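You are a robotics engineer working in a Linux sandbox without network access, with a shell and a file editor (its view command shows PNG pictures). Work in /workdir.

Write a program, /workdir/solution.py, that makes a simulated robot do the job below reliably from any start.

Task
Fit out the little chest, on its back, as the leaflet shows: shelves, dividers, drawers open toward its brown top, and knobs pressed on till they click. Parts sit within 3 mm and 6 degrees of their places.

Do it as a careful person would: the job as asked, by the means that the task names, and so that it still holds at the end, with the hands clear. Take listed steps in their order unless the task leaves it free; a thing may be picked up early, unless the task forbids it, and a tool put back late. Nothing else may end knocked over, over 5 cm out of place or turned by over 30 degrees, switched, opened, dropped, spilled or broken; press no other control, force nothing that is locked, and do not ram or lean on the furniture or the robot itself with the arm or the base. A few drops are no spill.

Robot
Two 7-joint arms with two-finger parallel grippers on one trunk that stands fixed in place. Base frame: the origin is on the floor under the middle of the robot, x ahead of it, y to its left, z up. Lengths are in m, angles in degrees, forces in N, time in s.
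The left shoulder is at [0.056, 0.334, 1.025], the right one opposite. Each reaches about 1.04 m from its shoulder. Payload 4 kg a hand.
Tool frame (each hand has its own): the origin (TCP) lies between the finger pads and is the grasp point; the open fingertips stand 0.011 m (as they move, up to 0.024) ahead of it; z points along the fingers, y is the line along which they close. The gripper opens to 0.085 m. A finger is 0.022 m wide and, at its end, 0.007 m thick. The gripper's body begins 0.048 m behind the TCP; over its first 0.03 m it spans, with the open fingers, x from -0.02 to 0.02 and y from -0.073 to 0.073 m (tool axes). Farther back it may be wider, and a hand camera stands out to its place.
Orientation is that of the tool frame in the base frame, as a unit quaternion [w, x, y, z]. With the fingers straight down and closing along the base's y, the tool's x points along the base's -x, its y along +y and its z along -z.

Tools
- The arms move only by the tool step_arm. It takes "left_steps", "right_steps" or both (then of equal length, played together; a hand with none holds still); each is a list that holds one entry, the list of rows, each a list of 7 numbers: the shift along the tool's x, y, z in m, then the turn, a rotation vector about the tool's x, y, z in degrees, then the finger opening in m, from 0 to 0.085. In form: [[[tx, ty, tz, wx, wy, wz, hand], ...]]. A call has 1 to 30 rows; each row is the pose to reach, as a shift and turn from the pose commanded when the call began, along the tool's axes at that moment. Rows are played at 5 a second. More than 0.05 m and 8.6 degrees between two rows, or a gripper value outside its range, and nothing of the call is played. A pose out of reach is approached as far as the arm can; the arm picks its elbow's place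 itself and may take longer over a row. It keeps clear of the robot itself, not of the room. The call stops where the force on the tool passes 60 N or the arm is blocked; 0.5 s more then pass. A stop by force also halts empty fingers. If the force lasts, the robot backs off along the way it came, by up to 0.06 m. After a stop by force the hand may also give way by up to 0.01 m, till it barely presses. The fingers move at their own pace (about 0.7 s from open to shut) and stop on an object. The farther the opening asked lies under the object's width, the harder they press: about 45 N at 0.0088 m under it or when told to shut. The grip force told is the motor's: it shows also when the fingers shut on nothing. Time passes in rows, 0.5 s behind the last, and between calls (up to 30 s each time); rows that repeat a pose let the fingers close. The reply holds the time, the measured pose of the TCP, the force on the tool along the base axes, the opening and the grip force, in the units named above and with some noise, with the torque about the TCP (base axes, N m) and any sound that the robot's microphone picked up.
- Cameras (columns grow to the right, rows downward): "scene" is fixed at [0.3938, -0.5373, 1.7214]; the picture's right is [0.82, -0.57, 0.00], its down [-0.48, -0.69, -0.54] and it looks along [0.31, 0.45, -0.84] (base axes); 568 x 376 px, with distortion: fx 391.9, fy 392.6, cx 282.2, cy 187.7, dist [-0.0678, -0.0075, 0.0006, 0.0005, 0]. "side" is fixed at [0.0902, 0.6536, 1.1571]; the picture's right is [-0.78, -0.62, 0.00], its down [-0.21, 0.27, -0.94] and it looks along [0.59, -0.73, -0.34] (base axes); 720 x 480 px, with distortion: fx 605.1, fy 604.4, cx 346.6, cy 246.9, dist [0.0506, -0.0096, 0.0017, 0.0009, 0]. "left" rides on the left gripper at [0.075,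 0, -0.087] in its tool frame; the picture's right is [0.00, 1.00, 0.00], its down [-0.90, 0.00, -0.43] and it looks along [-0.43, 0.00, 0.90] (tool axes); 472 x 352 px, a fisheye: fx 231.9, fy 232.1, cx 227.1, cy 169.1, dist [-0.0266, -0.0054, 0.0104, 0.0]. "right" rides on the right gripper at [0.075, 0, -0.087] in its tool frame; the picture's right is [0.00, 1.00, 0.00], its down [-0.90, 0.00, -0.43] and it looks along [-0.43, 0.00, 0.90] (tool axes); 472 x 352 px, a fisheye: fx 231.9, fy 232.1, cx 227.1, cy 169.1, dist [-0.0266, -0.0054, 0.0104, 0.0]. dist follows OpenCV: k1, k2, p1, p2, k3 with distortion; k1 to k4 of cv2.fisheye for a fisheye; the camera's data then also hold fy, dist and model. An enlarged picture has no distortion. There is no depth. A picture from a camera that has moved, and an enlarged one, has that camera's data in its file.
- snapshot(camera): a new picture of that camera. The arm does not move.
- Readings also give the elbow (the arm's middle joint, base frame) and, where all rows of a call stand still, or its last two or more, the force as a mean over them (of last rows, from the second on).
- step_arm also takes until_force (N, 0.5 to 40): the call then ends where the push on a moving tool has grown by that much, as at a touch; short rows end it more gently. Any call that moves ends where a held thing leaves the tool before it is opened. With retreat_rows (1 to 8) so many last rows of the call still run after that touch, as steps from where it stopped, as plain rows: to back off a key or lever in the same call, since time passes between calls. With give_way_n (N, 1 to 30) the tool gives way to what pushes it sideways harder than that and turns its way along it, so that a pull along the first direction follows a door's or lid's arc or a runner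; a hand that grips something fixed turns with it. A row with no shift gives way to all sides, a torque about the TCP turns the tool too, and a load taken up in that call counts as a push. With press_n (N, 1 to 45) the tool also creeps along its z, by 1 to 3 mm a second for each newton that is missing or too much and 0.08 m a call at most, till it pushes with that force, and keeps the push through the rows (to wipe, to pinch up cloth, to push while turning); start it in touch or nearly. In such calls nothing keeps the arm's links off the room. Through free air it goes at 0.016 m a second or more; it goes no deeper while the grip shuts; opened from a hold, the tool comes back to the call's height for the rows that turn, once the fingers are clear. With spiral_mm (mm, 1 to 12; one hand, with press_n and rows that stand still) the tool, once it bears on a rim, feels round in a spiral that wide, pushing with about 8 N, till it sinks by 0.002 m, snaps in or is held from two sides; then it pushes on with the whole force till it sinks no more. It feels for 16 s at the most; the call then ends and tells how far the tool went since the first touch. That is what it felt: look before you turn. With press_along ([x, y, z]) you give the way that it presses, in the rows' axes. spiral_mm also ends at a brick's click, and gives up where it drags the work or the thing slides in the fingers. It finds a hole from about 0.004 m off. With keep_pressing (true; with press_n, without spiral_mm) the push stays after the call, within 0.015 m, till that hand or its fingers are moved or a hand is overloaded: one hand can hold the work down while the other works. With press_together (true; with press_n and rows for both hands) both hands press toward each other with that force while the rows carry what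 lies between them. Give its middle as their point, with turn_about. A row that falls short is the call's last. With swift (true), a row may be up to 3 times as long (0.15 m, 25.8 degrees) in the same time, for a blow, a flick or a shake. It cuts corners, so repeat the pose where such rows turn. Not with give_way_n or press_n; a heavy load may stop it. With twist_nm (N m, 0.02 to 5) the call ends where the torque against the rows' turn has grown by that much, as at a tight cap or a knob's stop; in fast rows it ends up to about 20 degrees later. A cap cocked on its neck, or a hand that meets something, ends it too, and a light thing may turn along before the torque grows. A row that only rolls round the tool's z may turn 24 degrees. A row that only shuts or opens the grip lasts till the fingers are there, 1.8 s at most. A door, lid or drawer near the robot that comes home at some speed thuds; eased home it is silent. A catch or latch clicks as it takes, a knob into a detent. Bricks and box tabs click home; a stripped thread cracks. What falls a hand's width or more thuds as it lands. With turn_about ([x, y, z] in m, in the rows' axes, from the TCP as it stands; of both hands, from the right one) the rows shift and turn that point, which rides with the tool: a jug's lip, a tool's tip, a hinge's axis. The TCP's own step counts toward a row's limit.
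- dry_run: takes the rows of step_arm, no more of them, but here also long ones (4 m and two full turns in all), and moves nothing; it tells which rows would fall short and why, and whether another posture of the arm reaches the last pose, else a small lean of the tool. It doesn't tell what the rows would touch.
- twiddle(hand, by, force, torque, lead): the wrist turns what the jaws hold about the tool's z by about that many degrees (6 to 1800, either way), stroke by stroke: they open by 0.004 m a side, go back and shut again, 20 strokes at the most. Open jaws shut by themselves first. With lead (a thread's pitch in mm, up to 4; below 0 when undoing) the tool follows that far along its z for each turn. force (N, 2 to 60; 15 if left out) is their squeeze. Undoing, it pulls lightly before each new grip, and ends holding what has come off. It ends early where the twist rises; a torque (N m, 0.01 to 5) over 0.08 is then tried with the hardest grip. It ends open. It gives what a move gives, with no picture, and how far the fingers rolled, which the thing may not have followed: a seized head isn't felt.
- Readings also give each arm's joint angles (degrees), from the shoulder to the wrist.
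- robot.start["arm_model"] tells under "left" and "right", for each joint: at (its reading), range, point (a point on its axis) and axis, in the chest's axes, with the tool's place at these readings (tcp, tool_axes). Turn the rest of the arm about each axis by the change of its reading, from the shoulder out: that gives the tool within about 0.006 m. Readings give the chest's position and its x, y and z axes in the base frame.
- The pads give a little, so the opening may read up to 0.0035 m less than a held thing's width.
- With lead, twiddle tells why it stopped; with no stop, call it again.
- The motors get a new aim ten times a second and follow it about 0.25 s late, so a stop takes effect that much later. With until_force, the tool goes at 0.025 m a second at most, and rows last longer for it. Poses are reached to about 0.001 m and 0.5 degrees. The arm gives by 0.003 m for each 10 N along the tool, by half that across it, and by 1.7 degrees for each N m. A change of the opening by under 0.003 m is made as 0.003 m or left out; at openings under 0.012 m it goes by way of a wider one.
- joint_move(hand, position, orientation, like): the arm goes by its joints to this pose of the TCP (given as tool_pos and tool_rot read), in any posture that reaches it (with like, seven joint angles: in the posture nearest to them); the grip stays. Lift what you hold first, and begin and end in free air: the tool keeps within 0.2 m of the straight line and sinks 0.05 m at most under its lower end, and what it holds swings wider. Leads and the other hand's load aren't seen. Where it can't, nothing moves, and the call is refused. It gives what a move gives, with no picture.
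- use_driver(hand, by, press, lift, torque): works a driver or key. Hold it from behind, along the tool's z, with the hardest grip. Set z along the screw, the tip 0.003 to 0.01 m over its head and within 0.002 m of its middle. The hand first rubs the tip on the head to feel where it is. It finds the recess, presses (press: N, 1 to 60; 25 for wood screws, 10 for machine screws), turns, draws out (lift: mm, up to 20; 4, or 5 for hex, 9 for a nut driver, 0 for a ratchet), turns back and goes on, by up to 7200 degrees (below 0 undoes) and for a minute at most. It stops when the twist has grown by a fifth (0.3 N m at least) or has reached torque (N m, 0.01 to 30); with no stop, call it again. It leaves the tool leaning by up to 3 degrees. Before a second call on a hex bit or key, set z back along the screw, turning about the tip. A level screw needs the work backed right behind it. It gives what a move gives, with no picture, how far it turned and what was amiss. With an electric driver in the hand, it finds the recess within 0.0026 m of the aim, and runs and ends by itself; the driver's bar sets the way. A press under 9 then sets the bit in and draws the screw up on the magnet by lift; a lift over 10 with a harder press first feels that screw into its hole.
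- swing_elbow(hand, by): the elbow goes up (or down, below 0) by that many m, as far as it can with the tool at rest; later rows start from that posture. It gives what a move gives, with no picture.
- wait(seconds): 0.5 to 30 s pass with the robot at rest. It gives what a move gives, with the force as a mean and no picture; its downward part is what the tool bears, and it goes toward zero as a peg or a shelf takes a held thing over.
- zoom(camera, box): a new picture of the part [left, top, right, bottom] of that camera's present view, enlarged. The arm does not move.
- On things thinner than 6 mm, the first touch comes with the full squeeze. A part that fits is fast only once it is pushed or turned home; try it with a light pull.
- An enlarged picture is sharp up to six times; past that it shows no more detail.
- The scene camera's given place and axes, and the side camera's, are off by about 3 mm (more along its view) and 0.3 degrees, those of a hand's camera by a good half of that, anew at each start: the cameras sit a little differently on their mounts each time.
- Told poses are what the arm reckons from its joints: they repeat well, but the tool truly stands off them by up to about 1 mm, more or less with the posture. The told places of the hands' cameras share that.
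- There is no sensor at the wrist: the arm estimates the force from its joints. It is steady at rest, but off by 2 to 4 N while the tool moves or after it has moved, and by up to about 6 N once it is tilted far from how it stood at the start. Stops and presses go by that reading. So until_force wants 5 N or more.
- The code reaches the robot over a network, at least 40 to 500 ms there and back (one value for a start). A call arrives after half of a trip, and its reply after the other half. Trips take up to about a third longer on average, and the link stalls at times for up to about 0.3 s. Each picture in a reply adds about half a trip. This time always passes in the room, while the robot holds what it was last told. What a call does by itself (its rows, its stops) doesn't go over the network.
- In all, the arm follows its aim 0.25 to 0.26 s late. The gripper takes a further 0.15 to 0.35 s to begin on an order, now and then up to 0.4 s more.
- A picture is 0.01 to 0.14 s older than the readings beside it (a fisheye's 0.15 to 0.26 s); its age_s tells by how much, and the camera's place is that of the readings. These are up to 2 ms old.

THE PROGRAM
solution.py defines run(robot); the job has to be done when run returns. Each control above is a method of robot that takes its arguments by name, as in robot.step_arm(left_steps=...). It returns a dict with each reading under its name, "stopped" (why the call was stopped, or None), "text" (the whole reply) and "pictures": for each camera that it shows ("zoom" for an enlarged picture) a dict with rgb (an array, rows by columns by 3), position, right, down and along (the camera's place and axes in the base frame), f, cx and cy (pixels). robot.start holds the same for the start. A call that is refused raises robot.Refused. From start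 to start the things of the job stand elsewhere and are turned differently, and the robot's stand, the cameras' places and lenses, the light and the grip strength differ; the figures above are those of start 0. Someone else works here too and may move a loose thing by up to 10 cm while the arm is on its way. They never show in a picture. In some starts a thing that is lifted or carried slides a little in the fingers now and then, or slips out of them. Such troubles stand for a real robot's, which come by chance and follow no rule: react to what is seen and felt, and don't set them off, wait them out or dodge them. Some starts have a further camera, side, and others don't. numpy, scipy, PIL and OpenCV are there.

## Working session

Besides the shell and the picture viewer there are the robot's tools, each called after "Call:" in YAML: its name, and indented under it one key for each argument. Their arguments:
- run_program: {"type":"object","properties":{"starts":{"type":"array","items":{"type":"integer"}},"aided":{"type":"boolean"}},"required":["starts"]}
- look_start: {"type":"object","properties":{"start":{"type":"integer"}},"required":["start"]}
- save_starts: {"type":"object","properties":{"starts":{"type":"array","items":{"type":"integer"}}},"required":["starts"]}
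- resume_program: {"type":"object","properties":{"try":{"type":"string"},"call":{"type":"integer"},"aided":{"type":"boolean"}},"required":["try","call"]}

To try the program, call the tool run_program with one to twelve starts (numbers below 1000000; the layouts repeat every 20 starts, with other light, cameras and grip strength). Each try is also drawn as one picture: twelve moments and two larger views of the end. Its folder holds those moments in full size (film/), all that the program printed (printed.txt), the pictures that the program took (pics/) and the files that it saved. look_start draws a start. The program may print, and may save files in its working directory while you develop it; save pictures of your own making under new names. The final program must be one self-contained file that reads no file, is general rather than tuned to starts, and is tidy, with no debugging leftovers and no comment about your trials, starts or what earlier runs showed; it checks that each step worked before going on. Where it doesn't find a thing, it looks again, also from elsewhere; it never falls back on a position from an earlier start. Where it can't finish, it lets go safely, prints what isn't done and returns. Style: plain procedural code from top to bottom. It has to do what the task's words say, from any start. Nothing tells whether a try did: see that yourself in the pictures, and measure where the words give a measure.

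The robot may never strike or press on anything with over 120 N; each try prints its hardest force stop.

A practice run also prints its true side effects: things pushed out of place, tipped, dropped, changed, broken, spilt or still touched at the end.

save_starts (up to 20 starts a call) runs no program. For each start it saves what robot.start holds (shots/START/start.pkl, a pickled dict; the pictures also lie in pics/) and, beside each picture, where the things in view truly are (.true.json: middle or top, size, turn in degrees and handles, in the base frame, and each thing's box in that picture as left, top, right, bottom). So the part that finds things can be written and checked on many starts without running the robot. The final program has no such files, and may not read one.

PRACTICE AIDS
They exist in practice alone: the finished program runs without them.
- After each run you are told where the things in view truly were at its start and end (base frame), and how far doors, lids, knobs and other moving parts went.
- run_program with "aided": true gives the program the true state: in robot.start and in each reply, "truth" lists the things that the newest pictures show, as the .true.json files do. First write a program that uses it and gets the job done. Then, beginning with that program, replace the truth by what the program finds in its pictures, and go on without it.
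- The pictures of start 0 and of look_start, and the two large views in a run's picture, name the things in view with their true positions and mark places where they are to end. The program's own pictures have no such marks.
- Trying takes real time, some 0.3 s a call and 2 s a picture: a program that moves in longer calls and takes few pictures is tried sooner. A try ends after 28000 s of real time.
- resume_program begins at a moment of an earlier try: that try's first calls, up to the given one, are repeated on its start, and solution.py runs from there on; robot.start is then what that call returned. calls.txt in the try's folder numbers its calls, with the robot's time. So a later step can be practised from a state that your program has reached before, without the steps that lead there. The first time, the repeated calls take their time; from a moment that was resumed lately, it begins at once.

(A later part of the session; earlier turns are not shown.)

```bash
cd /workdir && cat src/c_find.py
```

```text
# ---------------------------------------------------------------- finding the chest and the parts

# The ways in which parts may rest.
STANCES = {"drawer": [np.eye(3), about(X, 90), about(X, -90), about(Y, 90), about(Y, -90)],
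           "knob": [np.eye(3), about(Y, 90), about(Y, 180)],
           "board": [np.eye(3), about(X, 90), about(Y, 90)]}
IN_RACK = [np.eye(3), about(X, 4.5), about(X, -4.5)]


def spot_chest(view):
    """The chest's pose in a picture, or None."""
    balance(view)
    points = grid(np.arange(0.35, 0.95, 0.006), np.arange(-0.5, 0.5, 0.006), [NOMINAL_RIM])
    pattern = grid((-0.045, 0, 0.045), (-0.045, 0, 0.045), [0])
    points = points[sum(coloured(points + shift, [view], "white") for shift in pattern) > 5]
    poses = frame(points[:, None], about(Z, np.arange(0, 360, 5))).reshape(-1, 4, 4)
    best, spread = (2.2, None), (0.005, 0.005, 0.005, 0.3, 0.3, 2.5)
    for pose in sift(S.chest_looks, poses, [view], 0.004, None, 5, 0.008):
        pose, backing = fit(S.chest_looks, home_in(S.chest_looks, pose, [view], spread), [view], spread)
        merit = backing + likeness(S.chest_looks, pose[None], [view], 0.001)[0]
        if backing > 0.45 and merit > best[0]:
            best = merit, pose
    return best[1]


def calibrate(views):
    """Fit the chest, how the cameras sit on their mounts and how the arms differ, to pictures of the chest."""
    sightings = []
    for view in views:
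        balance(view)
        spread = (0.003, 0.003, 0.003, 0.4, 0.4, 0.5)
        pose, backing = fit(S.chest_looks, home_in(S.chest_looks, S.chest, [view], spread), [view], spread)
        if backing > 0.45:
            sightings.append((view, inverse(camera(view)) @ pose))
    if len(sightings) < len(views):
        return False

    def unpack(steps):
        return S.chest @ nudge(steps[:6]), dict(zip(HANDS, nudge(steps[6:18].reshape(2, 6)))), dict(zip(HANDS, (steps[18:], -steps[18:])))

    def misfit(steps):
        chest, mounts, arms = unpack(steps)
        seen = [difference(chest, shifted(view.told, arms[view.hand]) @ mounts[view.hand] @ pose) for view, pose in sightings]
        return np.r_[np.ravel(np.divide(seen, [0.0003] * 3 + [0.1] * 3)), difference(level(chest), chest) / 0.03,
                     steps[6:18] / np.tile([0.0015, 0.0015, 0.003] + [0.2] * 3, 2), steps[18:] / 0.0006]

    S.chest, S.mount_error, S.arm_error = unpack(least_squares(misfit, np.zeros(21), x_scale="jac").x)
    S.bench = frame(S.chest[:3, 3], about(Z, 90 * np.round(np.degrees(np.arctan2(S.chest[1, 0], S.chest[0, 0])) / 90)))
    return True


def aligned(view, blockers):
    """The picture, with its camera's place corrected by the chest's edges."""
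    spread = (0.001, 0.001, 0.0007, 0.05, 0.05, 0.15)
    chest, backing = fit(S.chest_looks, S.chest, [view], spread, blockers, reaches=(0.0025, 0.0015, 0.001, 0.0006))
    log("   chest", view.hand, "backing %.2f" % backing, dstr(S.chest, chest))  #DBG
    if backing > 0.35:
        view.fix = S.chest @ inverse(chest)
    return view


def new_part(name):
    widths = {colour: width for colour, width, _ in DRAWERS}
    half = np.array({"shelf": SHELF, "divider": DIVIDER, "knob": KNOB}.get(name) or (widths[name], DRAWER_DEPTH, DRAWER_HEIGHT)) / 2
    kind = "drawer" if name in widths else "knob" if name == "knob" else "board"
    looks = drawer_shape(half, name) if kind == "drawer" else knob_shape() if kind == "knob" else board_shape(half, True)
    return SimpleNamespace(name=name, kind=kind, half=half, looks=looks, colour={"board": "wood", "knob": "white"}.get(kind, name),
                           pose=None, spot=None, racked=kind == "board", adrift=False, placed=False, tries=0)


def unrack(part):
    if part.racked:
        part.racked, part.looks = False, board_shape(part.half, False)


def ground(points):
    """The height of the mat or the table under the points."""
    local = carry(inverse(S.bench), points)[:, :2]
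    return S.bench[2, 3] + np.where(((local > MAT[0]) & (local < MAT[1])).all(1), MAT_Z, TABLE_Z)


def rested(part, pose):
    """The pose laid flat on the ground if it nearly is so, else None."""
    axis = np.abs(pose[2, :3]).argmax()
    flat = turned(pose, np.degrees(np.cross(pose[:3, axis] * np.sign(pose[2, axis]), Z)), pose[:3, 3])
    flat[2, 3] = ground(pose[None, :3, 3])[0] + part.half[axis]
    distance, angle = apart(pose, flat)
    return flat if distance < (0.006 if part.racked else 0.003) and angle < 3 else None


def around(part):
    """The things that may hide a part or lie under it."""
    return chest_boxes(S.chest) + loose_boxes(part) + ([] if part.racked else S.racks)


def vacant(part, poses):
    """Whether the part could lie at the poses without reaching into other things."""
    core = grid(np.linspace(-0.8, 0.8, 9), (-0.5, 0.5), (-0.5, 0.6)) * part.half
    return gap(carry(poses, core), around(part) + room_boxes(), 0.002) > 0.0005


def guesses(part, views, R, near=None):
    """Poses at which the part could rest on the bench, turned by R and any yaw, as far as its colour tells."""
    spacing = 0.004 if part.kind == "drawer" else 0.003
    spots = carry(S.bench, grid(*[np.arange(a, b, spacing) for a, b in zip(*BENCH)], [0]))
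    if near:
        spots = spots[np.linalg.norm(spots[:, :2] - near[0][:2], axis=1) < near[1]]
    height = np.abs(R[2]) @ part.half
    spots[:, 2] = ground(spots) + 2 * height
    colour = "lit" if part.racked else part.colour
    spots = spots[coloured(spots, views, colour) >= (1 if part.kind == "drawer" else min(2, len(views)))]
    spots = spots[gap(spots[:, None] - height * Z, obstacles(part), 0.002) > 0]
    if part.kind == "knob":
        return frame(spots[:, None] - height * Z, about(Z, np.arange(0, 360, 30 if abs(R[2, 2]) < 0.5 else 360)) @ R).reshape(-1, 4, 4)
    step = np.degrees(0.004 / np.linalg.norm(part.half[:2]))
    turns = about(Z, np.arange(0, 360 if part.kind == "drawer" else 180, step)) @ R
    ends = [spots[:, None] + turns @ X * (1, 1, 0) * share * part.half[0] for share in (-0.7, -0.35, 0.35, 0.7)]
    likely = sum(coloured(end, views, colour) > 0 for end in ends) >= 3
    mark = (part.half[2] - PLATE / 2 if part.kind == "drawer" else part.half[2] * R[2, 2]) * Z
    return frame(spots[:, None] - height * Z - turns @ mark * (1, 1, 0), turns)[likely]


def leeway(part, pose, flat):
    """How far a part may differ from a guess, along its own axes; less so for one that lies flat on the ground."""
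    turning = np.degrees(0.003 / np.linalg.norm(part.half[:2]))
    leaning = {"drawer": (7, 7, 7), "knob": (4, 4, 4), "board": (2, 1, 1)}[part.kind]
    up = np.abs(pose[2, :3])
    spread = np.r_[np.full(3, 0.003 if part.kind == "drawer" else 0.002), up * turning + (1 - up) * leaning]
    return np.where(np.r_[up > 0.9, up < 0.9] & flat, np.repeat((0.0004, 0.1), 3), spread)


def settle(part, guess, views, flat, refine=fit):
    """Improve a guess at a part's pose, and tell its edges' support, its likeness and its merit."""
    pose, backing = refine(part.looks, guess, views, 1.5 * leeway(part, guess, flat), around(part))
    alike = likeness(part.looks, pose[None], views, 0.001)[0]
    log_candidate(part, pose, backing, alike)  #DBG
    return SimpleNamespace(pose=pose, backing=backing, alike=alike, flat=flat, merit=(backing + 0.4 * alike + 0.03 * flat) * vacant(part, pose))


def likeliest(part, found, views):
    """The pose that the pictures bear out best, after polishing the few best; None if they bear out none."""
    found = sorted(found, key=lambda f: -f.merit)[:3]
    found += [settle(part, f.pose, views, f.flat and part.kind == "knob", polish) for f in found if found[0].backing < 0.8]
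    found = [f for f in found if f.backing > 0.5 and f.alike > 0.3 and f.merit > 0]
    return max(found, key=lambda f: f.merit).pose if found else None


def search(part, views, near=None):
    """Fits of a part where it seems to rest on the bench."""
    small, stances = part.kind == "knob", IN_RACK if part.racked else STANCES[part.kind]
    blur = 0.003 if part.kind == "drawer" else 0.002
    poses = [pose for R in stances for pose in sift(part.looks, guesses(part, views, R, near), views, blur, lambda T: vacant(part, T),
                                                    *((20 if abs(R[2, 2]) < 0.5 else 6, 0.002) if small else (4, 0.008)))]
    if small or not poses:
        return [settle(part, pose, views, True) for pose in poses]
    poses = np.array(poses)[np.argsort(-likeness(part.looks, np.array(poses), views, blur))[:7]]
    return [settle(part, home_in(part.looks, pose, views, leeway(part, pose, flat)), views, flat) for pose in poses for flat in (True, False)]


def dropped(part, poses, relief):
    """The poses raised or lowered till the part touches what lies under it."""
    outline = skin([(T, half - 0.002) for T, half in part_boxes(part, np.eye(4))], 0.005, 2)
    lifts = []
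    for chunk in np.array_split(poses, 1 + len(poses) // 2000):
        points = carry(chunk, outline)
        cells = np.clip(np.rint((points[..., :2] - relief.corner) / relief.cell).astype(int), 0, len(relief.heights) - 1)
        lifts.append((relief.heights[cells[..., 0], cells[..., 1]] - points[..., 2]).max(1) + 0.002)
    return raised(poses, np.concatenate(lifts))


def rummage(part, views, spot, reach):
    """Fits of a part where it seems to have fallen on or against other things, from random drops that are bred further."""
    random, size, count = np.random.default_rng(S.rounds), np.linalg.norm(part.half), 200000
    steps = np.arange(-reach - 2 * size, reach + 2 * size, 0.002)
    floor = grid(spot[0] + steps, spot[1] + steps, [0])
    floor[:, 2] = ground(floor)
    heights = floor[:, 2] + 0.2 * (1 - free_share(floor + 0.2 * Z, floor, around(part)))
    relief = SimpleNamespace(corner=floor[0, :2], cell=0.002, heights=heights.reshape(len(steps), -1))
    steps = np.arange(-reach, reach, 0.003)
    points = grid(spot[0] + steps, spot[1] + steps, S.bench[2, 3] + np.arange(TABLE_Z, 0.02 + 2 * size, 0.003))
    points = points[coloured(points, views, part.colour) >= 2]
    if not len(points):
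        return []
    points = random.choice(points, count)
    marks = random.choice(part.looks.face[part.looks.names[part.looks.colour] == part.colour], count)
    yaws, rolls = (np.where(random.random(count) < share, 90 * random.integers(4, size=count), random.uniform(0, 360, count)) for share in (0.2, 0.5))
    R = S.bench[:3, :3] @ about(Z, yaws) @ about(X, rolls) @ random.choice(Rotation.create_group("O").as_matrix(), count)
    thrown = frame(points - (R @ marks[..., None])[..., 0], R)
    poses = dropped(part, thrown, relief)
    poses = poses[apart(poses, thrown)[0] < 0.008]
    spread = np.repeat((0.004, np.degrees(0.006 / max(size, 0.025))), 3)
    for scale in (1, 0.7, 0.5, 0.35):
        kept = sift(part.looks, poses, views, scale * min(0.004, size / 6), lambda T: vacant(part, T), 30, 0.004)
        if not kept:
            return []
        poses = dropped(part, (np.array(kept)[:, None] @ nudge(scale * spread * random.normal(size=(120, 6)))).reshape(-1, 4, 4), relief)
    return [settle(part, pose, views, False) for pose in kept]


def hollowness(part, view):
    """Above 0 where a picture shows the drawer open toward its +y, below 0 for its -y, 0 where it doesn't tell."""
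    w, d, h = part.half
    eye = camera(view)[:3, 3]
    facing = dot(unit(eye - part.pose[:3, 3]), part.pose[:3, 1])
    side, heights, widths = np.sign(facing), np.linspace(0.012 - h, h - PLATE - 0.006, 12), np.linspace(0.012 - w, w - 0.012, 16)
    rim, inside = (carry(part.pose, np.r_[grid((inset - w, w - inset), [side * d], heights), grid(widths, [side * d], [inset - h])])
                   for inset in (WALL / 2, WALL + 0.003))
    seen = ~hidden(eye, rim, hand_boxes(view) + obstacles(part), 0.001)
    light = []
    for points in (rim, inside):
        row, column, within = pixel_index(view, carry(inverse(camera(view)), points))
        light.append(np.log(shades(view)[row, column].mean(1) + 10))
        seen &= within
    if abs(facing) < 0.3 or seen.sum() < 20:
        return 0.0
    return side * (np.abs(light[0] - light[1])[seen].mean() - 0.19)


def squared(part, pose):
    """The pose of a knob with its y level, since any turn about its axis is the same; other poses as they are."""
    if part.kind != "knob":
        return pose
    z = pose[:3, 2]
    y = unit(np.cross(Z, z) if abs(z[2]) < 0.9 else np.cross(z, X))
    return frame(pose[:3, 3], np.c_[np.cross(y, z), y, z])


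def corners(part, pose, margin=0.0):
    return carry(pose, grid(*[(-1, 1)] * 3) * (part.half + margin))


def side_hands(point):
    return HANDS if point[1] > S.bench[1, 3] else HANDS[::-1]


def find_chest():
    """Find the chest, calibrate both hands' cameras on it, and return the pictures taken on the way."""
    for hand, spot in (("left", (0.63, 0.0)), ("right", (0.63, -0.1)), ("left", (0.7, 0.2)), ("right", (0.7, -0.3))):
        first = look([hand], np.r_[spot, NOMINAL_RIM - 0.03], 0.24, 0.4, Z - 0.3 * X)
        S.chest = first and spot_chest(first)
        if S.chest is not None:
            break
    else:
        return None
    S.bench = frame(S.chest[:3, 3])
    for slant in (0.0, 0.25):
        close, wide = [], [first]
        for hand, side in (("left", 1), ("right", -1)):
            for turn_, roll in enumerate((130, -20)):
                close.append(look([hand], S.chest[:3, 3] - 0.01 * Z, 0.13, 0.27, Z - slant * X, side * roll))
                wide.append(look_over(hand, turn_))
            stand_by(hand, watch_pose(hand))
            close.append(picture(hand, ball(S.chest[:3, 3], 0.13)))
        if all(close) and calibrate(close):
            S.aim = {hand: tool(hand) for hand in HANDS}
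            return [view for view in wide if view]
    return None


def look_over(hand, round_):
    """A picture of one side of the bench, from another direction in each round."""
    spot, radius, distance = ((0.02, 0.27), 0.21, 0.34) if hand == "left" else ((0.05, -0.33), 0.26, 0.39)
    slant = [(-0.1, -0.35), (-0.25, 0.3), (0.15, 0.0), (-0.4, -0.1), (0.1, 0.35)][round_ % 5]
    return look([hand], carry(S.bench, np.array([(*spot, -0.05)]))[0], radius, distance,
                (slant[0], slant[1] * (1 if hand == "left" else -1), 1))


def take_stock(views, names):
    """Search the pictures for the parts with these names whose places aren't known."""
    for name in names:
        for part in S.parts:
            if part.name == name and part.pose is None:
                pose = likeliest(part, search(part, views), views)
                if pose is None:
                    break
                part.pose, part.spot, part.adrift = squared(part, pose), pose[:3, 3], False
                if part.racked:
                    foot = level(part.pose) @ frame(-part.half[2] * Z)
                    S.racks.append(box((-part.half[0] - 0.009, -0.017, 0), (part.half[0] + 0.009, 0.017, RACK), foot))


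def inspect(part):
    """Take a close look at a part on the bench, to know its pose well and a drawer's open side; False if it isn't there."""
    size = np.linalg.norm(part.half)
    for sides in ((1, -1), (1,), (-1,)):
        spot = part.pose[:3, 3]
        if part.kind != "knob" and abs(part.pose[2, 1]) < 0.7:
            across, along = part.pose[:3, 1], part.pose[:3, 0] * (0.3 if part.kind == "board" else 0)
            toward = [Z + 0.7 * s * across + t * along for s in sides for t in (-1, 1)]
        else:
            toward = about(Z, np.arange(0, 360, 30)) @ (Z + 0.65 * X)
        view = look(side_hands(spot)[:1], spot, size + 0.025, 0.185 + size, toward) or look(HANDS, spot, size + 0.025, 0.2 + size, toward)
        pose = view and likeliest(part, search(part, [view], (spot, 0.035 + part.half[2])), [view])
        part.pose = None if pose is None else squared(part, pose)
        log_part("inspect", part)  #DBG
        if pose is None:
            return False
        part.spot = pose[:3, 3]
        hollow = hollowness(part, view) if part.kind == "drawer" else 1
        if hollow < 0:
            part.pose = part.pose @ frame(R=about(Z, 180))
        if abs(hollow) > 0.08:
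            return True
    part.adrift = True
    return True


def hunt(part, spot, reach):
    """Look from three sides for a part within that reach of a spot, however it lies; False if it doesn't show."""
    unrack(part)
    S.rounds += 1
    radius = reach + np.linalg.norm(part.half)
    ways = about(Z, np.array([-80, 0, 80]) + 25 * (S.rounds % 3 - 1)) @ (Z - 0.45 * X)
    views = [aligned(view, loose_boxes(part)) for way in ways if (view := look(side_hands(spot), spot, radius, 0.18 + radius, way))]
    pose = likeliest(part, search(part, views, (spot, radius)) + rummage(part, views, spot, radius), views) if views else None
    part.pose = None if pose is None else squared(part, pose)
    part.adrift = pose is not None and rested(part, part.pose) is None
    log_part("hunt %.3f %s %s" % (reach, np.round(spot, 3).tolist(), part.adrift), part)  #DBG
    return pose is not None


def locate(part):
    """Make sure of a loose part's pose, and look round for it if it has fallen or been moved; False if it doesn't show."""
    for reach in (0, 0.1, 0.2, 0.1):
        if reach:
            hunt(part, part.spot, reach)
        if part.pose is not None and (hunt(part, part.pose[:3, 3], 0.015) if part.adrift else inspect(part)):
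            part.spot = part.pose[:3, 3]
            return True
    part.spot = None
    return False
```

```bash
cd /workdir && cat src/d_plan.py
```

```text
# ---------------------------------------------------------------- choosing how to hold a part

TILTS = (-35, -25, -16, -8, 0, 8, 16, 25, 35, 45)
HOVER, SLACK = 0.02, 0.007


def tool_frame(tip, closing, back, width):
    """The tool's pose with its fingertips' middle at a point, closing along one direction and reaching in from another."""
    return frame(tip + back * fingertip(width), np.c_[np.cross(closing, -back), closing, -back])


def side_grasps(part):
    """Grasps across a board or a drawer, from each of its sides, with the fingers tilted more or less."""
    ways = []
    for closing, quarter, tilt in product((X, -X, Y, -Y, Z, -Z), range(0, 360, 90), TILTS):
        width = 2 * np.abs(closing) @ part.half
        if width > 0.08 or closing[2] and part.kind == "drawer":
            continue
        out, along, back = about(closing, quarter + np.array([0, 90, tilt])) @ (X if closing[2] else Z)
        deep, long = np.abs([out, along]) @ part.half
        thin = min(deep, long) if tilt == 45 else deep
        room = 2 * thin - min(0.007, thin) - 0.001 - 0.011 * abs(np.sin(np.radians(tilt)))
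        bite = min(0.008, room / np.cos(np.radians(tilt)))
        shifts = [0, -0.4 * long, 0.4 * long] if long > 0.05 or part.name == "divider" else [0]
        by_edges = part.kind == "board" and width > 0.01
        rolls = (0, -5, 5, -9, 9, -13, 13) if part.kind == "board" and quarter == 0 and not by_edges else (0,)
        for shift, roll in product([long - min(0.007, long)] if tilt == 45 else shifts, rolls):
            anchor = out * (deep - min(0.007, deep)) + along * shift
            pose = tool_frame(anchor - back * bite, closing, back, width)
            cost = (tilt / 30) ** 2 + (roll / 7) ** 2 + 0.8 * (shift != 0) + 2 * (width > 0.07) + 3 * (quarter != 0)
            ways.append((turned(pose, roll * X, anchor), pose, width, cost, by_edges))
    return ways


def peg_grasps(part):
    """Grasps on a drawer's peg, for one that stands too far off for any other."""
    ways = []
    for yaw, tilt in product(range(0, 360, 20), (-45, -35, -25, 25, 35, 45)):
        closing = about(Z, yaw) @ Y
        back = about(closing, tilt) @ Z
        tip = (part.half[2] + 0.0008) * Z + 0.0015 * unit(back * (1, 1, 0)) + 0.011 * unit(Z - back * back[2])
        pose = tool_frame(tip, closing, back, 2 * PEG_RADIUS)
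        ways.append((pose, pose, 2 * PEG_RADIUS, 6.0, True))
    return ways


def knob_grasps():
    """Grasps across a knob's head, and by its ends for one that lies hemmed in."""
    sides = [(Y, about(Y, quarter + tilt) @ Z, (tilt / 30) ** 2 + 1.5 * (quarter != 0)) for quarter, tilt in product(range(0, 360, 90), TILTS)]
    ways = []
    for closing, back, cost in sides + [(Z, X, 5.0), (-Z, X, 5.0)]:
        for bite, shift, extra in ((0.004, 0, 0), (0.004, 0.005, 2), (0.004, -0.005, 2), (-0.0015, 0, 3)):
            if bite > 0 or back[2] > 0.65:
                pose = tool_frame(np.cross(closing, back) * shift - back * bite, closing, back, 2 * HEAD_RADIUS)
                ways.append((pose, pose, 2 * HEAD_RADIUS, cost + extra, closing is not Y))
    return ways


@lru_cache(None)
def grasps(name):
    """Ways to hold a part, in its frame: the tool's pose as it grips and once the part is free, the width, a cost,
    and whether the grasp only serves to move the part about."""
    part = next(part for part in S.parts if part.name == name)
    ways = knob_grasps() if part.kind == "knob" else side_grasps(part) + (peg_grasps(part) if part.kind == "drawer" else [])
    gripping, carrying, width, cost, makeshift = map(np.array, zip(*ways))
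    return SimpleNamespace(gripping=gripping, carrying=carrying, width=width, cost=cost, makeshift=makeshift)


def clearance(poses, openings, boxes, most=0.008):
    """How far the hand stays from the boxes at each pose."""
    room = np.zeros(len(poses))
    for opening in np.unique(openings):
        for chunk in np.array_split(np.flatnonzero(openings == opening), 1 + len(poses) // 500):
            room[chunk] = gap(carry(poses[chunk], hand_points(opening)), boxes, most)
    return room


def open_for(width):
    return np.minimum(width + 2 * SLACK, FULL_OPEN)


def entry_height(part):
    """How far above its place a part first meets the chest or the peg."""
    return {"knob": PEG_HEIGHT, "divider": DIVIDER[2]}.get(part.name, DEPTH)


def taking_cost(hand, part, poses, tools, widths):
    """The cost of each grasp (columns) on the part at each of the poses (rows), for taking it up or setting it down."""
    tools, widths = poses[:, None] @ tools, np.broadcast_to(widths, (len(poses), len(widths)))
    cost = strain(hand, raised(tools, 0.012)) + np.where(np.abs(tools[..., 2, 1]) < 0.85, 4 * np.abs(tools[..., 2, 1]), np.inf)
    cost += 8 * np.maximum(side_of(hand) * (S.bench[1, 3] - tools[..., 1, 3]) - 0.1, 0)
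    able = np.isfinite(cost)
    floor = np.minimum(*(clearance(tools[able], opening, ground_boxes()) for opening in (widths[able], open_for(widths[able]))))
    cost[able] += np.where(floor > 0.0002, 0, np.inf)
    able = np.isfinite(cost)
    room = np.minimum(*(clearance(withdrawn(tools[able], up), open_for(widths[able]), obstacles(part)) for up in (0, 0.025)))
    cost[able] += np.where(room > 0.001, ((0.008 - room) / 0.004) ** 2, np.inf)
    return cost


def spare_height(part, tools, widths):
    """How far above its place the fingers have to let the part go, to keep clear of its neighbours."""
    spare = np.full(len(tools), np.inf)
    for height in np.arange(0, {"divider": 0.0021, "knob": 0.0001}.get(part.name, 0.031), 0.002):
        left = np.flatnonzero(np.isinf(spare))
        spare[left[clearance(raised(tools[left], height), widths[left] + SLACK, obstacles(part)) > 0.0015]] = height
    return spare


def fitting_cost(hand, part, goals, ways):
    """The cost of each grasp (columns) for fitting the part at each of the goals (rows)."""
    tools = goals[:, None] @ ways.carrying
    cost = np.maximum(strain(hand, tools), strain(hand, raised(tools, entry_height(part) + HOVER)))
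    eye = (tools @ S.mount[hand])[..., :3, 3] - raised(goals, part.half[2])[:, None, :3, 3]
    cost += (np.maximum(np.degrees(np.arccos(unit(eye)[..., 2])) - 45, 0) / 8) ** 2 + np.where(ways.makeshift, np.inf, 0)
    cost += np.where(tools[..., 2, 2] < -0.8, 0, np.inf)
    able = np.isfinite(cost)
    cost[able] += spare_height(part, tools[able], np.broadcast_to(ways.width, cost.shape)[able]) / 0.015
    return cost


def alike_poses(part, pose):
    """The poses in which the part looks the same."""
    return pose @ frame(R=about(Z, np.arange(0, 360, {"knob": 15, "board": 180, "drawer": 360}[part.kind])))


def resting_places(part):
    """Poses in which the part could be set down on free spots of the mat."""
    spots = carry(S.bench, grid(np.arange(-0.11, 0.13, 0.02), np.arange(-0.38, 0.39, 0.02), [MAT_Z + 0.008]))
    room = gap(spots[:, None], obstacles(part), 0.1) - 0.1 * np.abs(spots[:, 0] - 0.55)
    places = []
    for side in (-1, 1):
        mine = side * (spots[:, 1] - S.bench[1, 3]) > 0
        for spot in distinct(frame(spots[mine]), room[mine], 3, 0.07):
            for R in STANCES[part.kind][:1 if part.kind == "board" else None]:
                middle = spot[:3, 3] + (np.abs(R[2]) @ part.half - 0.008) * Z
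                places += list(frame(middle, about(Z, np.arange(0, 360, 30)) @ R))
    places = np.array(places)
    points = carry(places, skin([(np.eye(4), part.half)], 0.012))
    on_mat = np.ptp(ground(points.reshape(-1, 3)).reshape(len(places), -1), axis=1) == 0
    return places[on_mat & (gap(points, obstacles(part)) > 0.012)]


def meeting(hand, grasp, width, ways, ending):
    """For a board that one hand has in a grasp: a cost, the grasp in which the other hand can take it over, and its pose for that."""
    taker, opening = other(hand), open_for(SHELF[1])
    angles = np.degrees(np.arccos(np.clip(ways.carrying[:, :3, 2] @ grasp[:3, 2], -1, 1)))
    cost = np.where((angles > 60) & (angles < 120), ending.min(0) + ways.cost, np.inf)
    for way in np.argsort(cost)[:min(np.isfinite(cost).sum(), 40)]:
        second = ways.carrying[way]
        room = min(gap(carry(second, hand_points(opening)), hand_at(grasp, open_for(width))),
                   gap(carry(grasp, hand_points(open_for(width))), hand_at(second, opening)))
        z, y = -unit(grasp[:3, 2] + second[:3, 2]), side_of(hand) * unit(second[:3, 2] - grasp[:3, 2])
        poses = frame(S.chest[:3, 3] + (-0.03, 0, 0.16), turn(grid([0], (-15, 0, 15), (-30, -15, 0, 15, 30))) @ np.array([np.cross(y, z), y, z]))
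        effort = strain(hand, poses @ grasp) + np.maximum(strain(taker, poses @ second), strain(taker, poses @ second @ frame(-0.08 * Z)))
        if room > 0.012 and np.isfinite(effort.min()):
            return cost[way] + effort.min(), way, poses[effort.argmin()]
    return np.inf, None, None


def plan(part, seats):
    """The hand, the grasp and the target for a part's next move: a seat, or else the other hand or a spot on the mat."""
    ways, sources = grasps(part.name), alike_poses(part, part.pose)
    if part.kind == "board" and not part.racked:
        sources = np.r_[sources, sources @ frame(R=about(X, 180))]
    goals = np.concatenate([alike_poses(part, seat.pose) for seat in seats])
    take = {hand: taking_cost(hand, part, sources, ways.gripping, ways.width) + ways.cost for hand in HANDS}
    ending = {hand: fitting_cost(hand, part, goals, ways) for hand in HANDS}

    def job(hand, way, target, seat=None, passing=None):
        return SimpleNamespace(hand=hand, source=sources[take[hand][:, way].argmin()], gripping=ways.gripping[way], carrying=ways.carrying[way],
                               width=ways.width[way], target=target, seat=seat, passing=passing)

    def cheapest(costs):
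        totals = np.array([take[hand].min(0) + costs[hand] for hand in HANDS])
        h, target, way = np.unravel_index(totals.argmin(), totals.shape)
        return totals.min(), HANDS[h], way, target

    def seat_of(goal):
        return goals[goal], seats[goal * len(seats) // len(goals)]

    cost, hand, way, goal = cheapest(ending)
    options = [] if part.adrift and part.kind == "drawer" else [(cost, job(hand, way, *seat_of(goal)))]
    if options and cost < 12:
        return options[0][1]
    for hand in HANDS if part.kind == "board" else ():
        first = take[hand].min(0)
        for way in np.argsort(first)[:min(np.isfinite(first).sum(), 12)]:
            cost, second, pose = meeting(hand, ways.carrying[way], ways.width[way], ways, ending[other(hand)])
            if pose is not None:
                passing = SimpleNamespace(pose=pose, grasp=ways.carrying[second], width=ways.width[second])
                options.append((first[way] + cost, job(hand, way, *seat_of(ending[other(hand)][:, second].argmin()), passing)))
    places = resting_places(part)
    there = {hand: taking_cost(hand, part, places, ways.carrying, ways.width) for hand in HANDS}
    onward = ending
    for _ in range(3):
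        rest = np.min([(there[hand] + ways.cost + onward[hand].min(0)).min(1) for hand in HANDS], 0)
        staging = {hand: there[hand] + rest[:, None] + 5 for hand in HANDS}
        onward = {hand: np.r_[ending[hand], staging[hand]] for hand in HANDS}
    cost, hand, way, place = cheapest(staging)
    cost, best = min(options + [(cost, job(hand, way, places[place]))], key=lambda option: option[0])
    return best if np.isfinite(cost) else None


def leaflet():
    """The seats in the chest, in the order in which they are to be filled."""
    across = about(Z, -90)
    seats = [("shelf", frame((*place, -SHELF[2] / 2), across)) for place in SHELF_PLACES]
    seats += [("divider", frame((*place, -DIVIDER[2] / 2))) for place in DIVIDER_PLACES]
    drawers = [(colour, frame((*place, DRAWER_SEAT), across)) for colour, _, place in DRAWERS]
    seats += drawers + [("knob", raised(pose, KNOB_SEAT)) for _, pose in drawers]
    return [SimpleNamespace(name=name, pose=S.chest @ pose, part=None) for name, pose in seats]
```

```bash
cd /workdir && cat src/e_work.py; cat src/z_debug.py
```

```text
# ---------------------------------------------------------------- handling parts

PECK = 0.003


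def rested(part, pose):
    """The pose laid flat on the ground if it nearly is so, else None."""
    axis = np.abs(pose[2, :3]).argmax()
    flat = turned(pose, np.degrees(np.cross(pose[:3, axis] * np.sign(pose[2, axis]), Z)), pose[:3, 3])
    flat[2, 3] = ground(pose[None, :3, 3])[0] + part.half[axis]
    distance, angle = apart(pose, flat)
    return flat if distance < 0.004 and angle < 3 else None


def let_go(hand):
    """Open the fingers a little and lift them clear."""
    load, S.load[hand] = S.load[hand], None
    load.part.pose = tool(hand) @ load.hold
    grip(hand, min(load.width + SLACK, FULL_OPEN))
    rise(hand, 0.035)


def rise(hand, by):
    start = S.aim[hand]
    return play(hand, list(within_reach(hand, raised(start, np.r_[np.arange(0.004, by, 0.008), by, by]))))


def lost(hand):
    """Whether the load has slipped out; if so, it is taken to lie under the hand."""
    load = S.load[hand]
    if load and not holding(hand):
        S.load[hand] = None
        load.part.pose = frame((tool(hand) @ load.hold)[:3, 3])
        load.part.pose[2, 3] = ground(load.part.pose[None, :3, 3])[0] + load.part.half.min()
        log("LOST", load.part.name, pstr(load.part.pose))  #DBG
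    return S.load[hand] is None


def take(part, job):
    """Pick a part up; False if it isn't where it was or the fingers don't get it."""
    hand, part.pose = job.hand, job.source
    if not travel(hand, raised(part.pose @ job.gripping, 0.03), open_for(job.width)):
        return False
    view = picture(hand, corners(part, part.pose, 0.015))
    flat = rested(part, part.pose)
    spread = leeway(part, part.pose, flat is not None)
    pose, backing = fit(part.looks, part.pose, [view], spread, chest_boxes(S.chest) + loose_boxes(part), flat, (0.003, 0.002, 0.001, 0.0006))
    log("take", part.name, "backing %.2f" % backing, "moved", dstr(part.pose, pose), "flat", flat is not None)  #DBG
    if backing < 0.45:
        return False
    part.pose, goal = pose, pose @ job.gripping
    move(hand, raised(goal, 0.018))
    move(hand, goal, step=0.005, rest=1, until_force=10)
    miss = difference(goal, tool(hand))[:3]
    if np.linalg.norm(miss) < 0.003:
        grip(hand, 0)
        S.load[hand] = SimpleNamespace(part=part, hold=shifted(inverse(job.carrying), -miss * (1, 0, 1)), width=job.width)
        if holding(hand):
            part.handled = True
            if part.kind == "board":
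                part.looks = board_shape(part.half)
            rise(hand, 0.016)
            return not lost(hand)
        S.load[hand] = None
        grip(hand, open_for(job.width))
    rise(hand, 0.03)
    return False


def held_pose(hand, views):
    """The load's pose in the pictures, also where it has slid in the fingers, and its edges' support."""
    load = S.load[hand]
    expected = views[0].fix @ tool(hand) @ load.hold
    closing, blockers = np.abs(load.hold[1, :3]), in_sight_line(hand)
    spread = np.r_[0.0015 - 0.0012 * closing, 0.15 + closing]
    pose, backing = fit(load.part.looks, expected, views, spread, blockers)
    if backing < 0.6:
        spread = np.r_[0.005 - 0.0045 * closing, 0.5 + 7 * closing]
        slid = fit(load.part.looks, home_in(load.part.looks, expected, views, spread), views, spread, blockers, expected)
        if slid[1] > backing + 0.05:
            pose, backing = slid
    log("   hold", load.part.name, "backing %.2f" % backing, dstr(expected, pose))  #DBG
    return pose, backing


def set_down(hand, place):
    """Stand the load on the mat."""
    load = S.load[hand]
    if travel(hand, raised(place @ inverse(load.hold), 0.02)):
        pose, backing = held_pose(hand, [picture(hand, corners(load.part, tool(hand) @ load.hold, 0.012))])
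        if backing > 0.45:
            load.hold = inverse(tool(hand)) @ pose
        move(hand, raised(place @ inverse(load.hold), 0.008))
        move(hand, raised(place @ inverse(load.hold), -0.001), step=0.003, rest=1, touching=True, until_force=8)
    if not lost(hand):
        let_go(hand)
        load.part.pose = squared(load.part, load.part.pose)


def put_aside(hand):
    """Stand a load that wouldn't go in on the mat, upright if it can be."""
    load = S.load[hand]
    places = resting_places(load.part)
    cost = taking_cost(hand, load.part, places, inverse(load.hold)[None], np.array([load.width]))[:, 0]
    set_down(hand, places[(np.minimum(cost, 1000) + 10 * (1 - places[:, 2, 2])).argmin()])


# ---------------------------------------------------------------- fitting parts in

def in_sight_line(hand, but=None):
    """What may hide things while the hand works at the chest."""
    return chest_boxes(S.chest) + loose_boxes(but) + hand_at(tool(hand), S.reading[hand + "_grip_width"])


def aligned(view, blockers):
    """The picture, with its camera's place corrected by the chest's edges."""
    spread = (0.001, 0.001, 0.0007, 0.05, 0.05, 0.15)
    chest, backing = fit(S.chest_looks, S.chest, [view], spread, blockers, reaches=(0.0025, 0.0015, 0.001, 0.0006))
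    log("   chest", view.hand, "backing %.2f" % backing, dstr(S.chest, chest))  #DBG
    if backing > 0.35:
        view.fix = S.chest @ inverse(chest)
    return view


def both_views(hand, points):
    """Pictures of the points from the working hand and, with the whole chest, from the other."""
    stand_by(other(hand), watch_pose(other(hand)))
    load = S.load[hand]
    blockers = in_sight_line(hand) + (part_boxes(load.part, tool(hand) @ load.hold) if load else [])
    rim = carry(S.chest, grid((-OUTER[0], OUTER[0]), (-OUTER[1], OUTER[1]), [0]))
    return [aligned(picture(hand, points), blockers), aligned(picture(other(hand), np.r_[points, rim]), blockers)]


def host(seat):
    """The drawer whose peg a knob's seat is on."""
    return min((part for part in S.parts if part.kind == "drawer" and part.placed), key=lambda part: apart(part.pose, seat.pose)[0])


def sight(hand, seat, goal):
    """Look at the load and its seat. Returns the tool's pose that would seat it and the load's pose, or None twice."""
    load = S.load[hand]
    part = load.part
    opening = corners(part, raised(goal, entry_height(part)), 0.0)[::2]
    views = both_views(hand, np.r_[corners(part, tool(hand) @ load.hold, 0.008), ball(opening.mean(0), 0.06), opening])
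    pose, backing = held_pose(hand, views)
    if backing < 0.4:
        return None, None
    if part.kind == "knob":
        drawer = host(seat)
        drawer.pose, backing = fit(drawer.looks, drawer.pose, views, (0.001, 0.001, 0.001, 0.5, 0.5, 0.5),
                                   in_sight_line(hand, drawer) + part_boxes(part, pose))
        seat.pose = drawer.pose @ frame(KNOB_SEAT * Z)
        log("   host", drawer.name, "backing %.2f" % backing, np.round((seat.pose[:3, 3] - goal[:3, 3]) * 1000, 1))  #DBG
        goal = frame(seat.pose[:3, 3], goal[:3, :3])
    load.hold = inverse(views[0].fix @ tool(hand)) @ pose
    return inverse(views[0].fix) @ goal @ inverse(load.hold), pose


def feel_in(hand, seated, height, slack):
    """Tap round the estimate till the load sinks into an opening that lies so high over its seat and leaves that slack
    along the load's x and y. Returns the tool's pose that seats it from there, or None."""
    load = S.load[hand]
    place, lever = seated @ load.hold, np.radians(load.part.half[1::-1]) * (load.part.kind != "knob")
    errors = np.random.default_rng(2).normal(size=(700, 3)) * (0.0008, 0.0008, 0.25)

    def chance(tries):
        off = np.abs(tries[:, None] - errors)
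        return (0.5 + 0.5 * np.tanh((slack - off[..., :2] - off[..., 2:] * lever) / 0.0003)).prod(-1)

    belief, offset, chances = np.ones(len(errors)), np.zeros(3), chance(errors)
    for _ in range(10):
        aim = place @ frame((*offset[:2], 0), about(Z, offset[2])) @ inverse(load.hold)
        above = raised(aim, height + 0.003)
        back = raised(S.aim[hand], max(above[2, 3] - S.aim[hand][2, 3], 0))
        rows = straight(S.aim[hand], back) + straight(back, above, 0.007) + list(raised(aim, height + np.array([0.003, 0, -PECK, -PECK])))
        play(hand, rows, touching=True)
        if lost(hand):
            return None
        reached = difference(place, tool(hand) @ load.hold)
        log("   peck", np.round(offset * (1000, 1000, 1), 2), "reached", np.round(reached * ((1000,) * 3 + (1,) * 3) - (0, 0, 1000 * (height - PECK), 0, 0, 0), 2))  #DBG
        if reached[2] < height - 0.55 * PECK:
            return aim
        belief *= 1 - 0.85 * chance(reached[None, [0, 1, 5]])[0]
        offset = errors[(chances @ belief).argmax()]
    return None


def sink(hand, goal, force=12, step=0.005):
    """Lower the tool to the goal or till it bears; tells how far above the goal it is."""
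    move(hand, goal, step=step, rest=1, touching=True, until_force=force)
    return tool(hand)[2, 3] - goal[2, 3]


def press_till_click(hand, seated):
    """Push down ever harder till the knob clicks."""
    for force in (16, 26, 36):
        sink(hand, raised(seated, -0.0005 * force), force, 0.0015)
        if "snap" in S.reading["text"] or "click" in S.reading["text"]:
            return True
    return False


def slide_in(hand, seat, goal):
    """Bring the load from above its seat down to where the fingers can let it go; False if it doesn't get there."""
    load = S.load[hand]
    part, entry = load.part, entry_height(load.part)
    seated, _ = sight(hand, seat, goal)
    if seated is not None:
        slack = {"shelf": (0.0015, 0.0004), "divider": (0.0007, 1), "knob": (0.0011, 0.0011)}.get(part.name, (0.0008, 0.0008))
        seated = feel_in(hand, seated, entry, slack)
    if seated is None:
        return False
    if part.kind == "knob":
        part.clicked = press_till_click(hand, seated)
        return True
    if sink(hand, raised(seated, entry - 0.012)) > 0.003 or lost(hand):
        return False
    centred, pose = sight(hand, seat, goal)
    log("   inside", pose is not None and dstr(goal, pose))  #DBG
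    if pose is None or corners(part, inverse(goal) @ pose)[::2, 2].max() + part.half[2] > entry - 0.005:
        return False
    if part.name == "divider":
        if sink(hand, raised(seated, SLOT + 0.003)) > 0.002 or lost(hand):
            return False
        seated = feel_in(hand, seated, SLOT, (1, 0.0004))
        if seated is None:
            return False
    if part.kind == "drawer":
        seated = shifted(centred, 0.0006 * S.chest[:3, 1])
    spare = min(spare_height(part, seated[None], np.array([load.width]))[0], 0.03)
    return sink(hand, raised(seated, spare or -0.001)) < (0.004 if part.name == "divider" else 0.02)


def best_fit(part, poses, views, blockers):
    """The best of the fits that start from the poses, or None if the part shows at none."""
    fits = [fit(part.looks, pose, views, (0.001, 0.001, 0.002, 0.5, 0.5, 0.5), blockers) for pose in poses]
    pose, backing = max(fits, key=lambda found: found[1])
    log("   best", part.name, np.round([b for _, b in fits], 2))  #DBG
    return pose if backing > 0.45 else None


def leanings(pose):
    """The poses that a divider can take in its shallow slot."""
    return turned(pose, np.multiply.outer(np.arange(-8, 9, 2), pose[:3, 0]), pose[:3, 3] - (DIVIDER[2] - SLOT) / 2 * Z)


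def reach_in(part, poses, by):
    """Take shut fingers to just above the handiest of the poses, from which they are to push the part by a vector."""
    room = np.minimum(*(clearance(T, np.zeros(len(T)), obstacles(part)) for T in (poses, shifted(poses, by))))
    cost = np.array([strain(hand, raised(poses, 0.02)) + 300 * (0.008 - room) + apart(poses, S.aim[hand])[0] for hand in HANDS])
    h, k = np.unravel_index(cost.argmin(), cost.shape)
    return (HANDS[h], poses[k]) if travel(HANDS[h], raised(poses[k], 0.02), 0) else (None, None)


def push_home(part, seat):
    """Press a part down onto its seat with shut fingers."""
    spot = carry(part.pose, np.array([(0.016 * (part.kind == "drawer"), 0, part.half[2])]))[0]
    angles = grid(np.arange(0, 360, 15), TILTS[:-1])
    R = about(Z, angles[:, 0]) @ DOWN @ about(Y, angles[:, 1])
    lowest = R[:, :, 2] * fingertip(0) - R[:, :, 0] * 0.011 * np.sign(np.round(R[:, 2, :1], 3))
    by = (seat.pose[2, 3] - part.pose[2, 3]) * Z
    hand, pose = reach_in(part, frame(spot - lowest, R), by)
    if hand:
        move(hand, raised(pose, 0.006))
        if part.kind == "knob":
            part.clicked = press_till_click(hand, shifted(pose, by))
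        else:
            sink(hand, shifted(pose, by - 0.006 * Z), 15, 0.003)
        rise(hand, 0.04)
        grip(hand, 0.04, False)
    return hand


def straighten(seat):
    """See that the dividers beside a drawer's seat stand upright, and push back those that lean over it."""
    middle = seat.pose[:3, 3] - DRAWER_SEAT * Z
    for place in S.seats:
        offset = difference(frame(middle, S.chest[:3, :3]), place.pose)
        if place.name != "divider" or abs(offset[0]) > 0.01 or abs(offset[1]) > 0.05:
            continue
        divider, push = place.part, np.sign(offset[1]) * S.chest[:3, 1]
        for _ in range(3):
            view = look(side_hands(middle), middle, 0.09, 0.22)
            blockers = chest_boxes(S.chest) + loose_boxes(divider)
            pose = view and best_fit(divider, leanings(place.pose), [aligned(view, blockers)], blockers)
            lean = 0.007 if pose is None else dot(place.pose[:3, 3] - pose[:3, 3], push) - divider.half[2] * dot(pose[:3, 2], push)
            log("lean", "%.1f" % (1000 * lean), "found", float(pose is not None))  #DBG
            if lean < 0.001:
                break
            R = about(push, np.array(TILTS[1:-2]))[:, None] @ S.chest[:3, :3] @ about(Z, np.array([-90, 90])) @ DOWN
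            tip = place.pose[:3, 3] + (divider.half[2] - 0.008) * Z - 0.026 * push
            hand, start = reach_in(divider, frame(tip - R[..., 2] * fingertip(0), R).reshape(-1, 4, 4), 0.013 * push)
            if hand:
                if sink(hand, start, 8) < 0.003:
                    move(hand, shifted(start, 0.013 * push), step=0.002, rest=1, touching=True, until_force=8)
                    move(hand, shifted(start, 0.007 * push), step=0.003)
                rise(hand, 0.04)


def see_home(hand, seat, part):
    """Check that a part that was let go sits in its seat, and press it down if it stands proud; False if it isn't there."""
    goal = frame(seat.pose[:3, 3], level(part.pose)[:3, :3])
    for _ in range(3):
        views = both_views(hand, np.r_[corners(part, part.pose, 0.008), ball(goal[:3, 3] + part.half[2] * Z, 0.07)])
        poses = raised(goal, np.arange(0, max(part.pose[2, 3] - goal[2, 3], 0) + 0.005, 0.004))
        pose = best_fit(part, np.r_[poses, leanings(goal)] if part.name == "divider" else poses, views, in_sight_line(hand, part))
        if pose is None:
            return False
        log("   seated?", part.name, dstr(goal, pose))  #DBG
        part.pose = pose
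        if pose[2, 3] - goal[2, 3] < 0.002 and (part.kind != "knob" or part.clicked):
            break
        hand = push_home(part, seat) or hand
    seat.part, part.placed = part, True
    return True


def fit_in(hand, seat, goal):
    """Put the load into its seat and see that it sits there; False if it doesn't."""
    part = S.load[hand].part
    for _ in range(2):
        hover = raised(goal @ inverse(S.load[hand].hold), entry_height(part) + HOVER)
        arrived = travel(hand, hover)
        if lost(hand) or not arrived:
            return False
        if slide_in(hand, seat, goal):
            let_go(hand)
            return see_home(hand, seat, part)
        rise(hand, max(hover[2, 3] - S.aim[hand][2, 3], 0.005))
        if lost(hand):
            return False
    return False


# ---------------------------------------------------------------- the job

def next_part(name):
    """A loose part of that name, after more looks round the bench if none is known; None if none shows."""
    for _ in range(4):
        known = [part for part in S.parts if part.name == name and not part.placed and part.pose is not None]
        if known:
            return min(known, key=lambda part: part.tries + part.pose[0, 3] + part.pose[1, 3])
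        S.rounds += 2
        take_stock([view for hand in HANDS for k in (0, 1) if (view := look_over(hand, S.rounds + k))], [name])
    return None


def fill_one(name):
    """Fit one more part of that name into a free seat; False if that fails time and again."""
    seats, cleared = [seat for seat in S.seats if seat.name == name and seat.part is None], False
    for _ in range(8):
        part = next_part(name)
        if part is None:
            return False
        if part.kind == "drawer" and not cleared:
            straighten(seats[0])
            cleared = True
        job = inspect(part) and plan(part, seats)
        log_job(part, job)  #DBG
        if not job or not take(part, job):
            part.tries += 1
        elif job.seat is None:
            set_down(job.hand, job.target)
        elif fit_in(job.hand, job.seat, job.target):
            return True
        else:
            cleared = False
            if S.load[job.hand]:
                put_aside(job.hand)
    return False


def run(robot):
    wake(robot)
    S.chest_looks, S.rounds = chest_shape(), 0
    views = find_chest()
    if views is None:
        print("Not done: the chest wasn't found.")
        return
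    log("chest", pstr(S.chest), "arm", np.round(S.arm_error["left"] * 1000, 2), [dstr(np.eye(4), S.mount_error[h]) for h in HANDS])  #DBG
    S.seats = leaflet()
    S.parts = [new_part(seat.name) for seat in S.seats]
    take_stock(views, dict.fromkeys(part.name for part in S.parts))
    for part in S.parts: log("stock", part.name, pstr(part.pose))  #DBG
    for name in [seat.name for seat in S.seats]:
        if not fill_one(name):
            break
        log("DONE", name)  #DBG
    for hand in HANDS:
        stand_by(hand, rest_pose(hand))
    missing = [seat.name for seat in S.seats if seat.part is None]
    print("Not done: " + ", ".join(missing) if missing else "The chest is fitted out.")


# ---- development aids
import pickle, time
np.set_printoptions(suppress=True, linewidth=220)
VIEWS = []
CPU = [time.process_time()]
CALLS = [0]
LOG = []
def log(*a):
    if not LOG: LOG.append(open("log.txt", "w"))
    print("[%3d %6.1f c%5.1f]" % (CALLS[0], S.reading.get("time", 0) if hasattr(S, "reading") else 0, time.process_time() - CPU[0]), *a, flush=True, file=LOG[0])
def pstr(T):
    return "None" if T is None else "%s %s" % (np.round(T[:3, 3] * 1000, 1), np.round(Rotation.from_matrix(T[:3, :3]).as_euler("xyz", degrees=True), 1))
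def dstr(A, B):
    d = difference(A, B)
    return "(%.2f %.2f %.2f | %.2f %.2f %.2f)" % (*(d[:3] * 1000), *d[3:])
def log_move(hand, aim, n, touching, options):
    CALLS[0] += 1
    r = S.reading; T = tool(hand)
    extra = [l for l in r["text"].split("\n") if not l.startswith(("left_", "right_", "time", "chest", "left joints", "right joints", "stops so"))]
    q = r[hand + "_joint angles"]
    log("   .", hand[0], "n%d" % n, np.round(T[:3, 3], 3), "err", np.round((T[:3, 3] - aim[:3, 3]) * 1000, 1), "%.1f" % apart(T, aim)[1], "F", r[hand + "_force"], "M", r[hand + "_wrist_torque"],
        "w%.1f" % (1000 * r[hand + "_grip_width"]), "q", [int(q[i]) for i in (2, 3, 4, 5, 6)], "ey%.2f" % r[hand + "_elbow"][1], "T" if touching else "", options or "", extra or "")
def log_view(view):
    CALLS[0] += 1
    view.n = len(VIEWS)
    VIEWS.append(dict({k: v for k, v in vars(view).items() if k not in ("maps", "rgb")}, tools={h: tool(h) for h in HANDS}, widths={h: S.reading[h + "_grip_width"] for h in HANDS},
                      parts=[(p.name, p.pose, p.placed, p.handled) for p in S.parts], racks=list(S.racks),
                      load={h: l and (next(i for i, p in enumerate(S.parts) if p is l.part), l.hold, l.width) for h, l in S.load.items()}))
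    log("   . view", view.n, view.hand, "f%.0f" % view.f)
    with open("views.pkl", "wb") as f:
        pickle.dump(dict(views=VIEWS, mount=S.mount, shoulder=S.shoulder, mount_error=S.mount_error, arm_error=S.arm_error, chest=S.chest, bench=S.bench), f)
LAST = {}
def log_solve(step, res, weight, pixel):
    LAST.update(step=step, res=res, weight=weight, pixel=pixel)
CAND = []
def log_candidate(part, pose, backing, alike):
    CAND.append((part.name, pose, backing, alike))
def log_part(what, part):
    log(what, part.name, pstr(part.pose), [(round(float(b), 2), round(float(l), 2)) for _, _, b, l in CAND[-6:]]); CAND.clear()
def log_job(part, job):
    if not job: return log("JOB", part.name, job)
    g, e = job.source @ job.gripping, job.target @ job.carrying
    log("JOB", part.name, job.hand, "cost %.1f w%.0f tilt %.0f,%.0f" % (job.cost, job.width * 1000, np.degrees(np.arccos(min(1, -g[2, 2]))), np.degrees(np.arccos(min(1, -e[2, 2])))), "seat" if job.seat else "STAGE", pstr(job.target))
```

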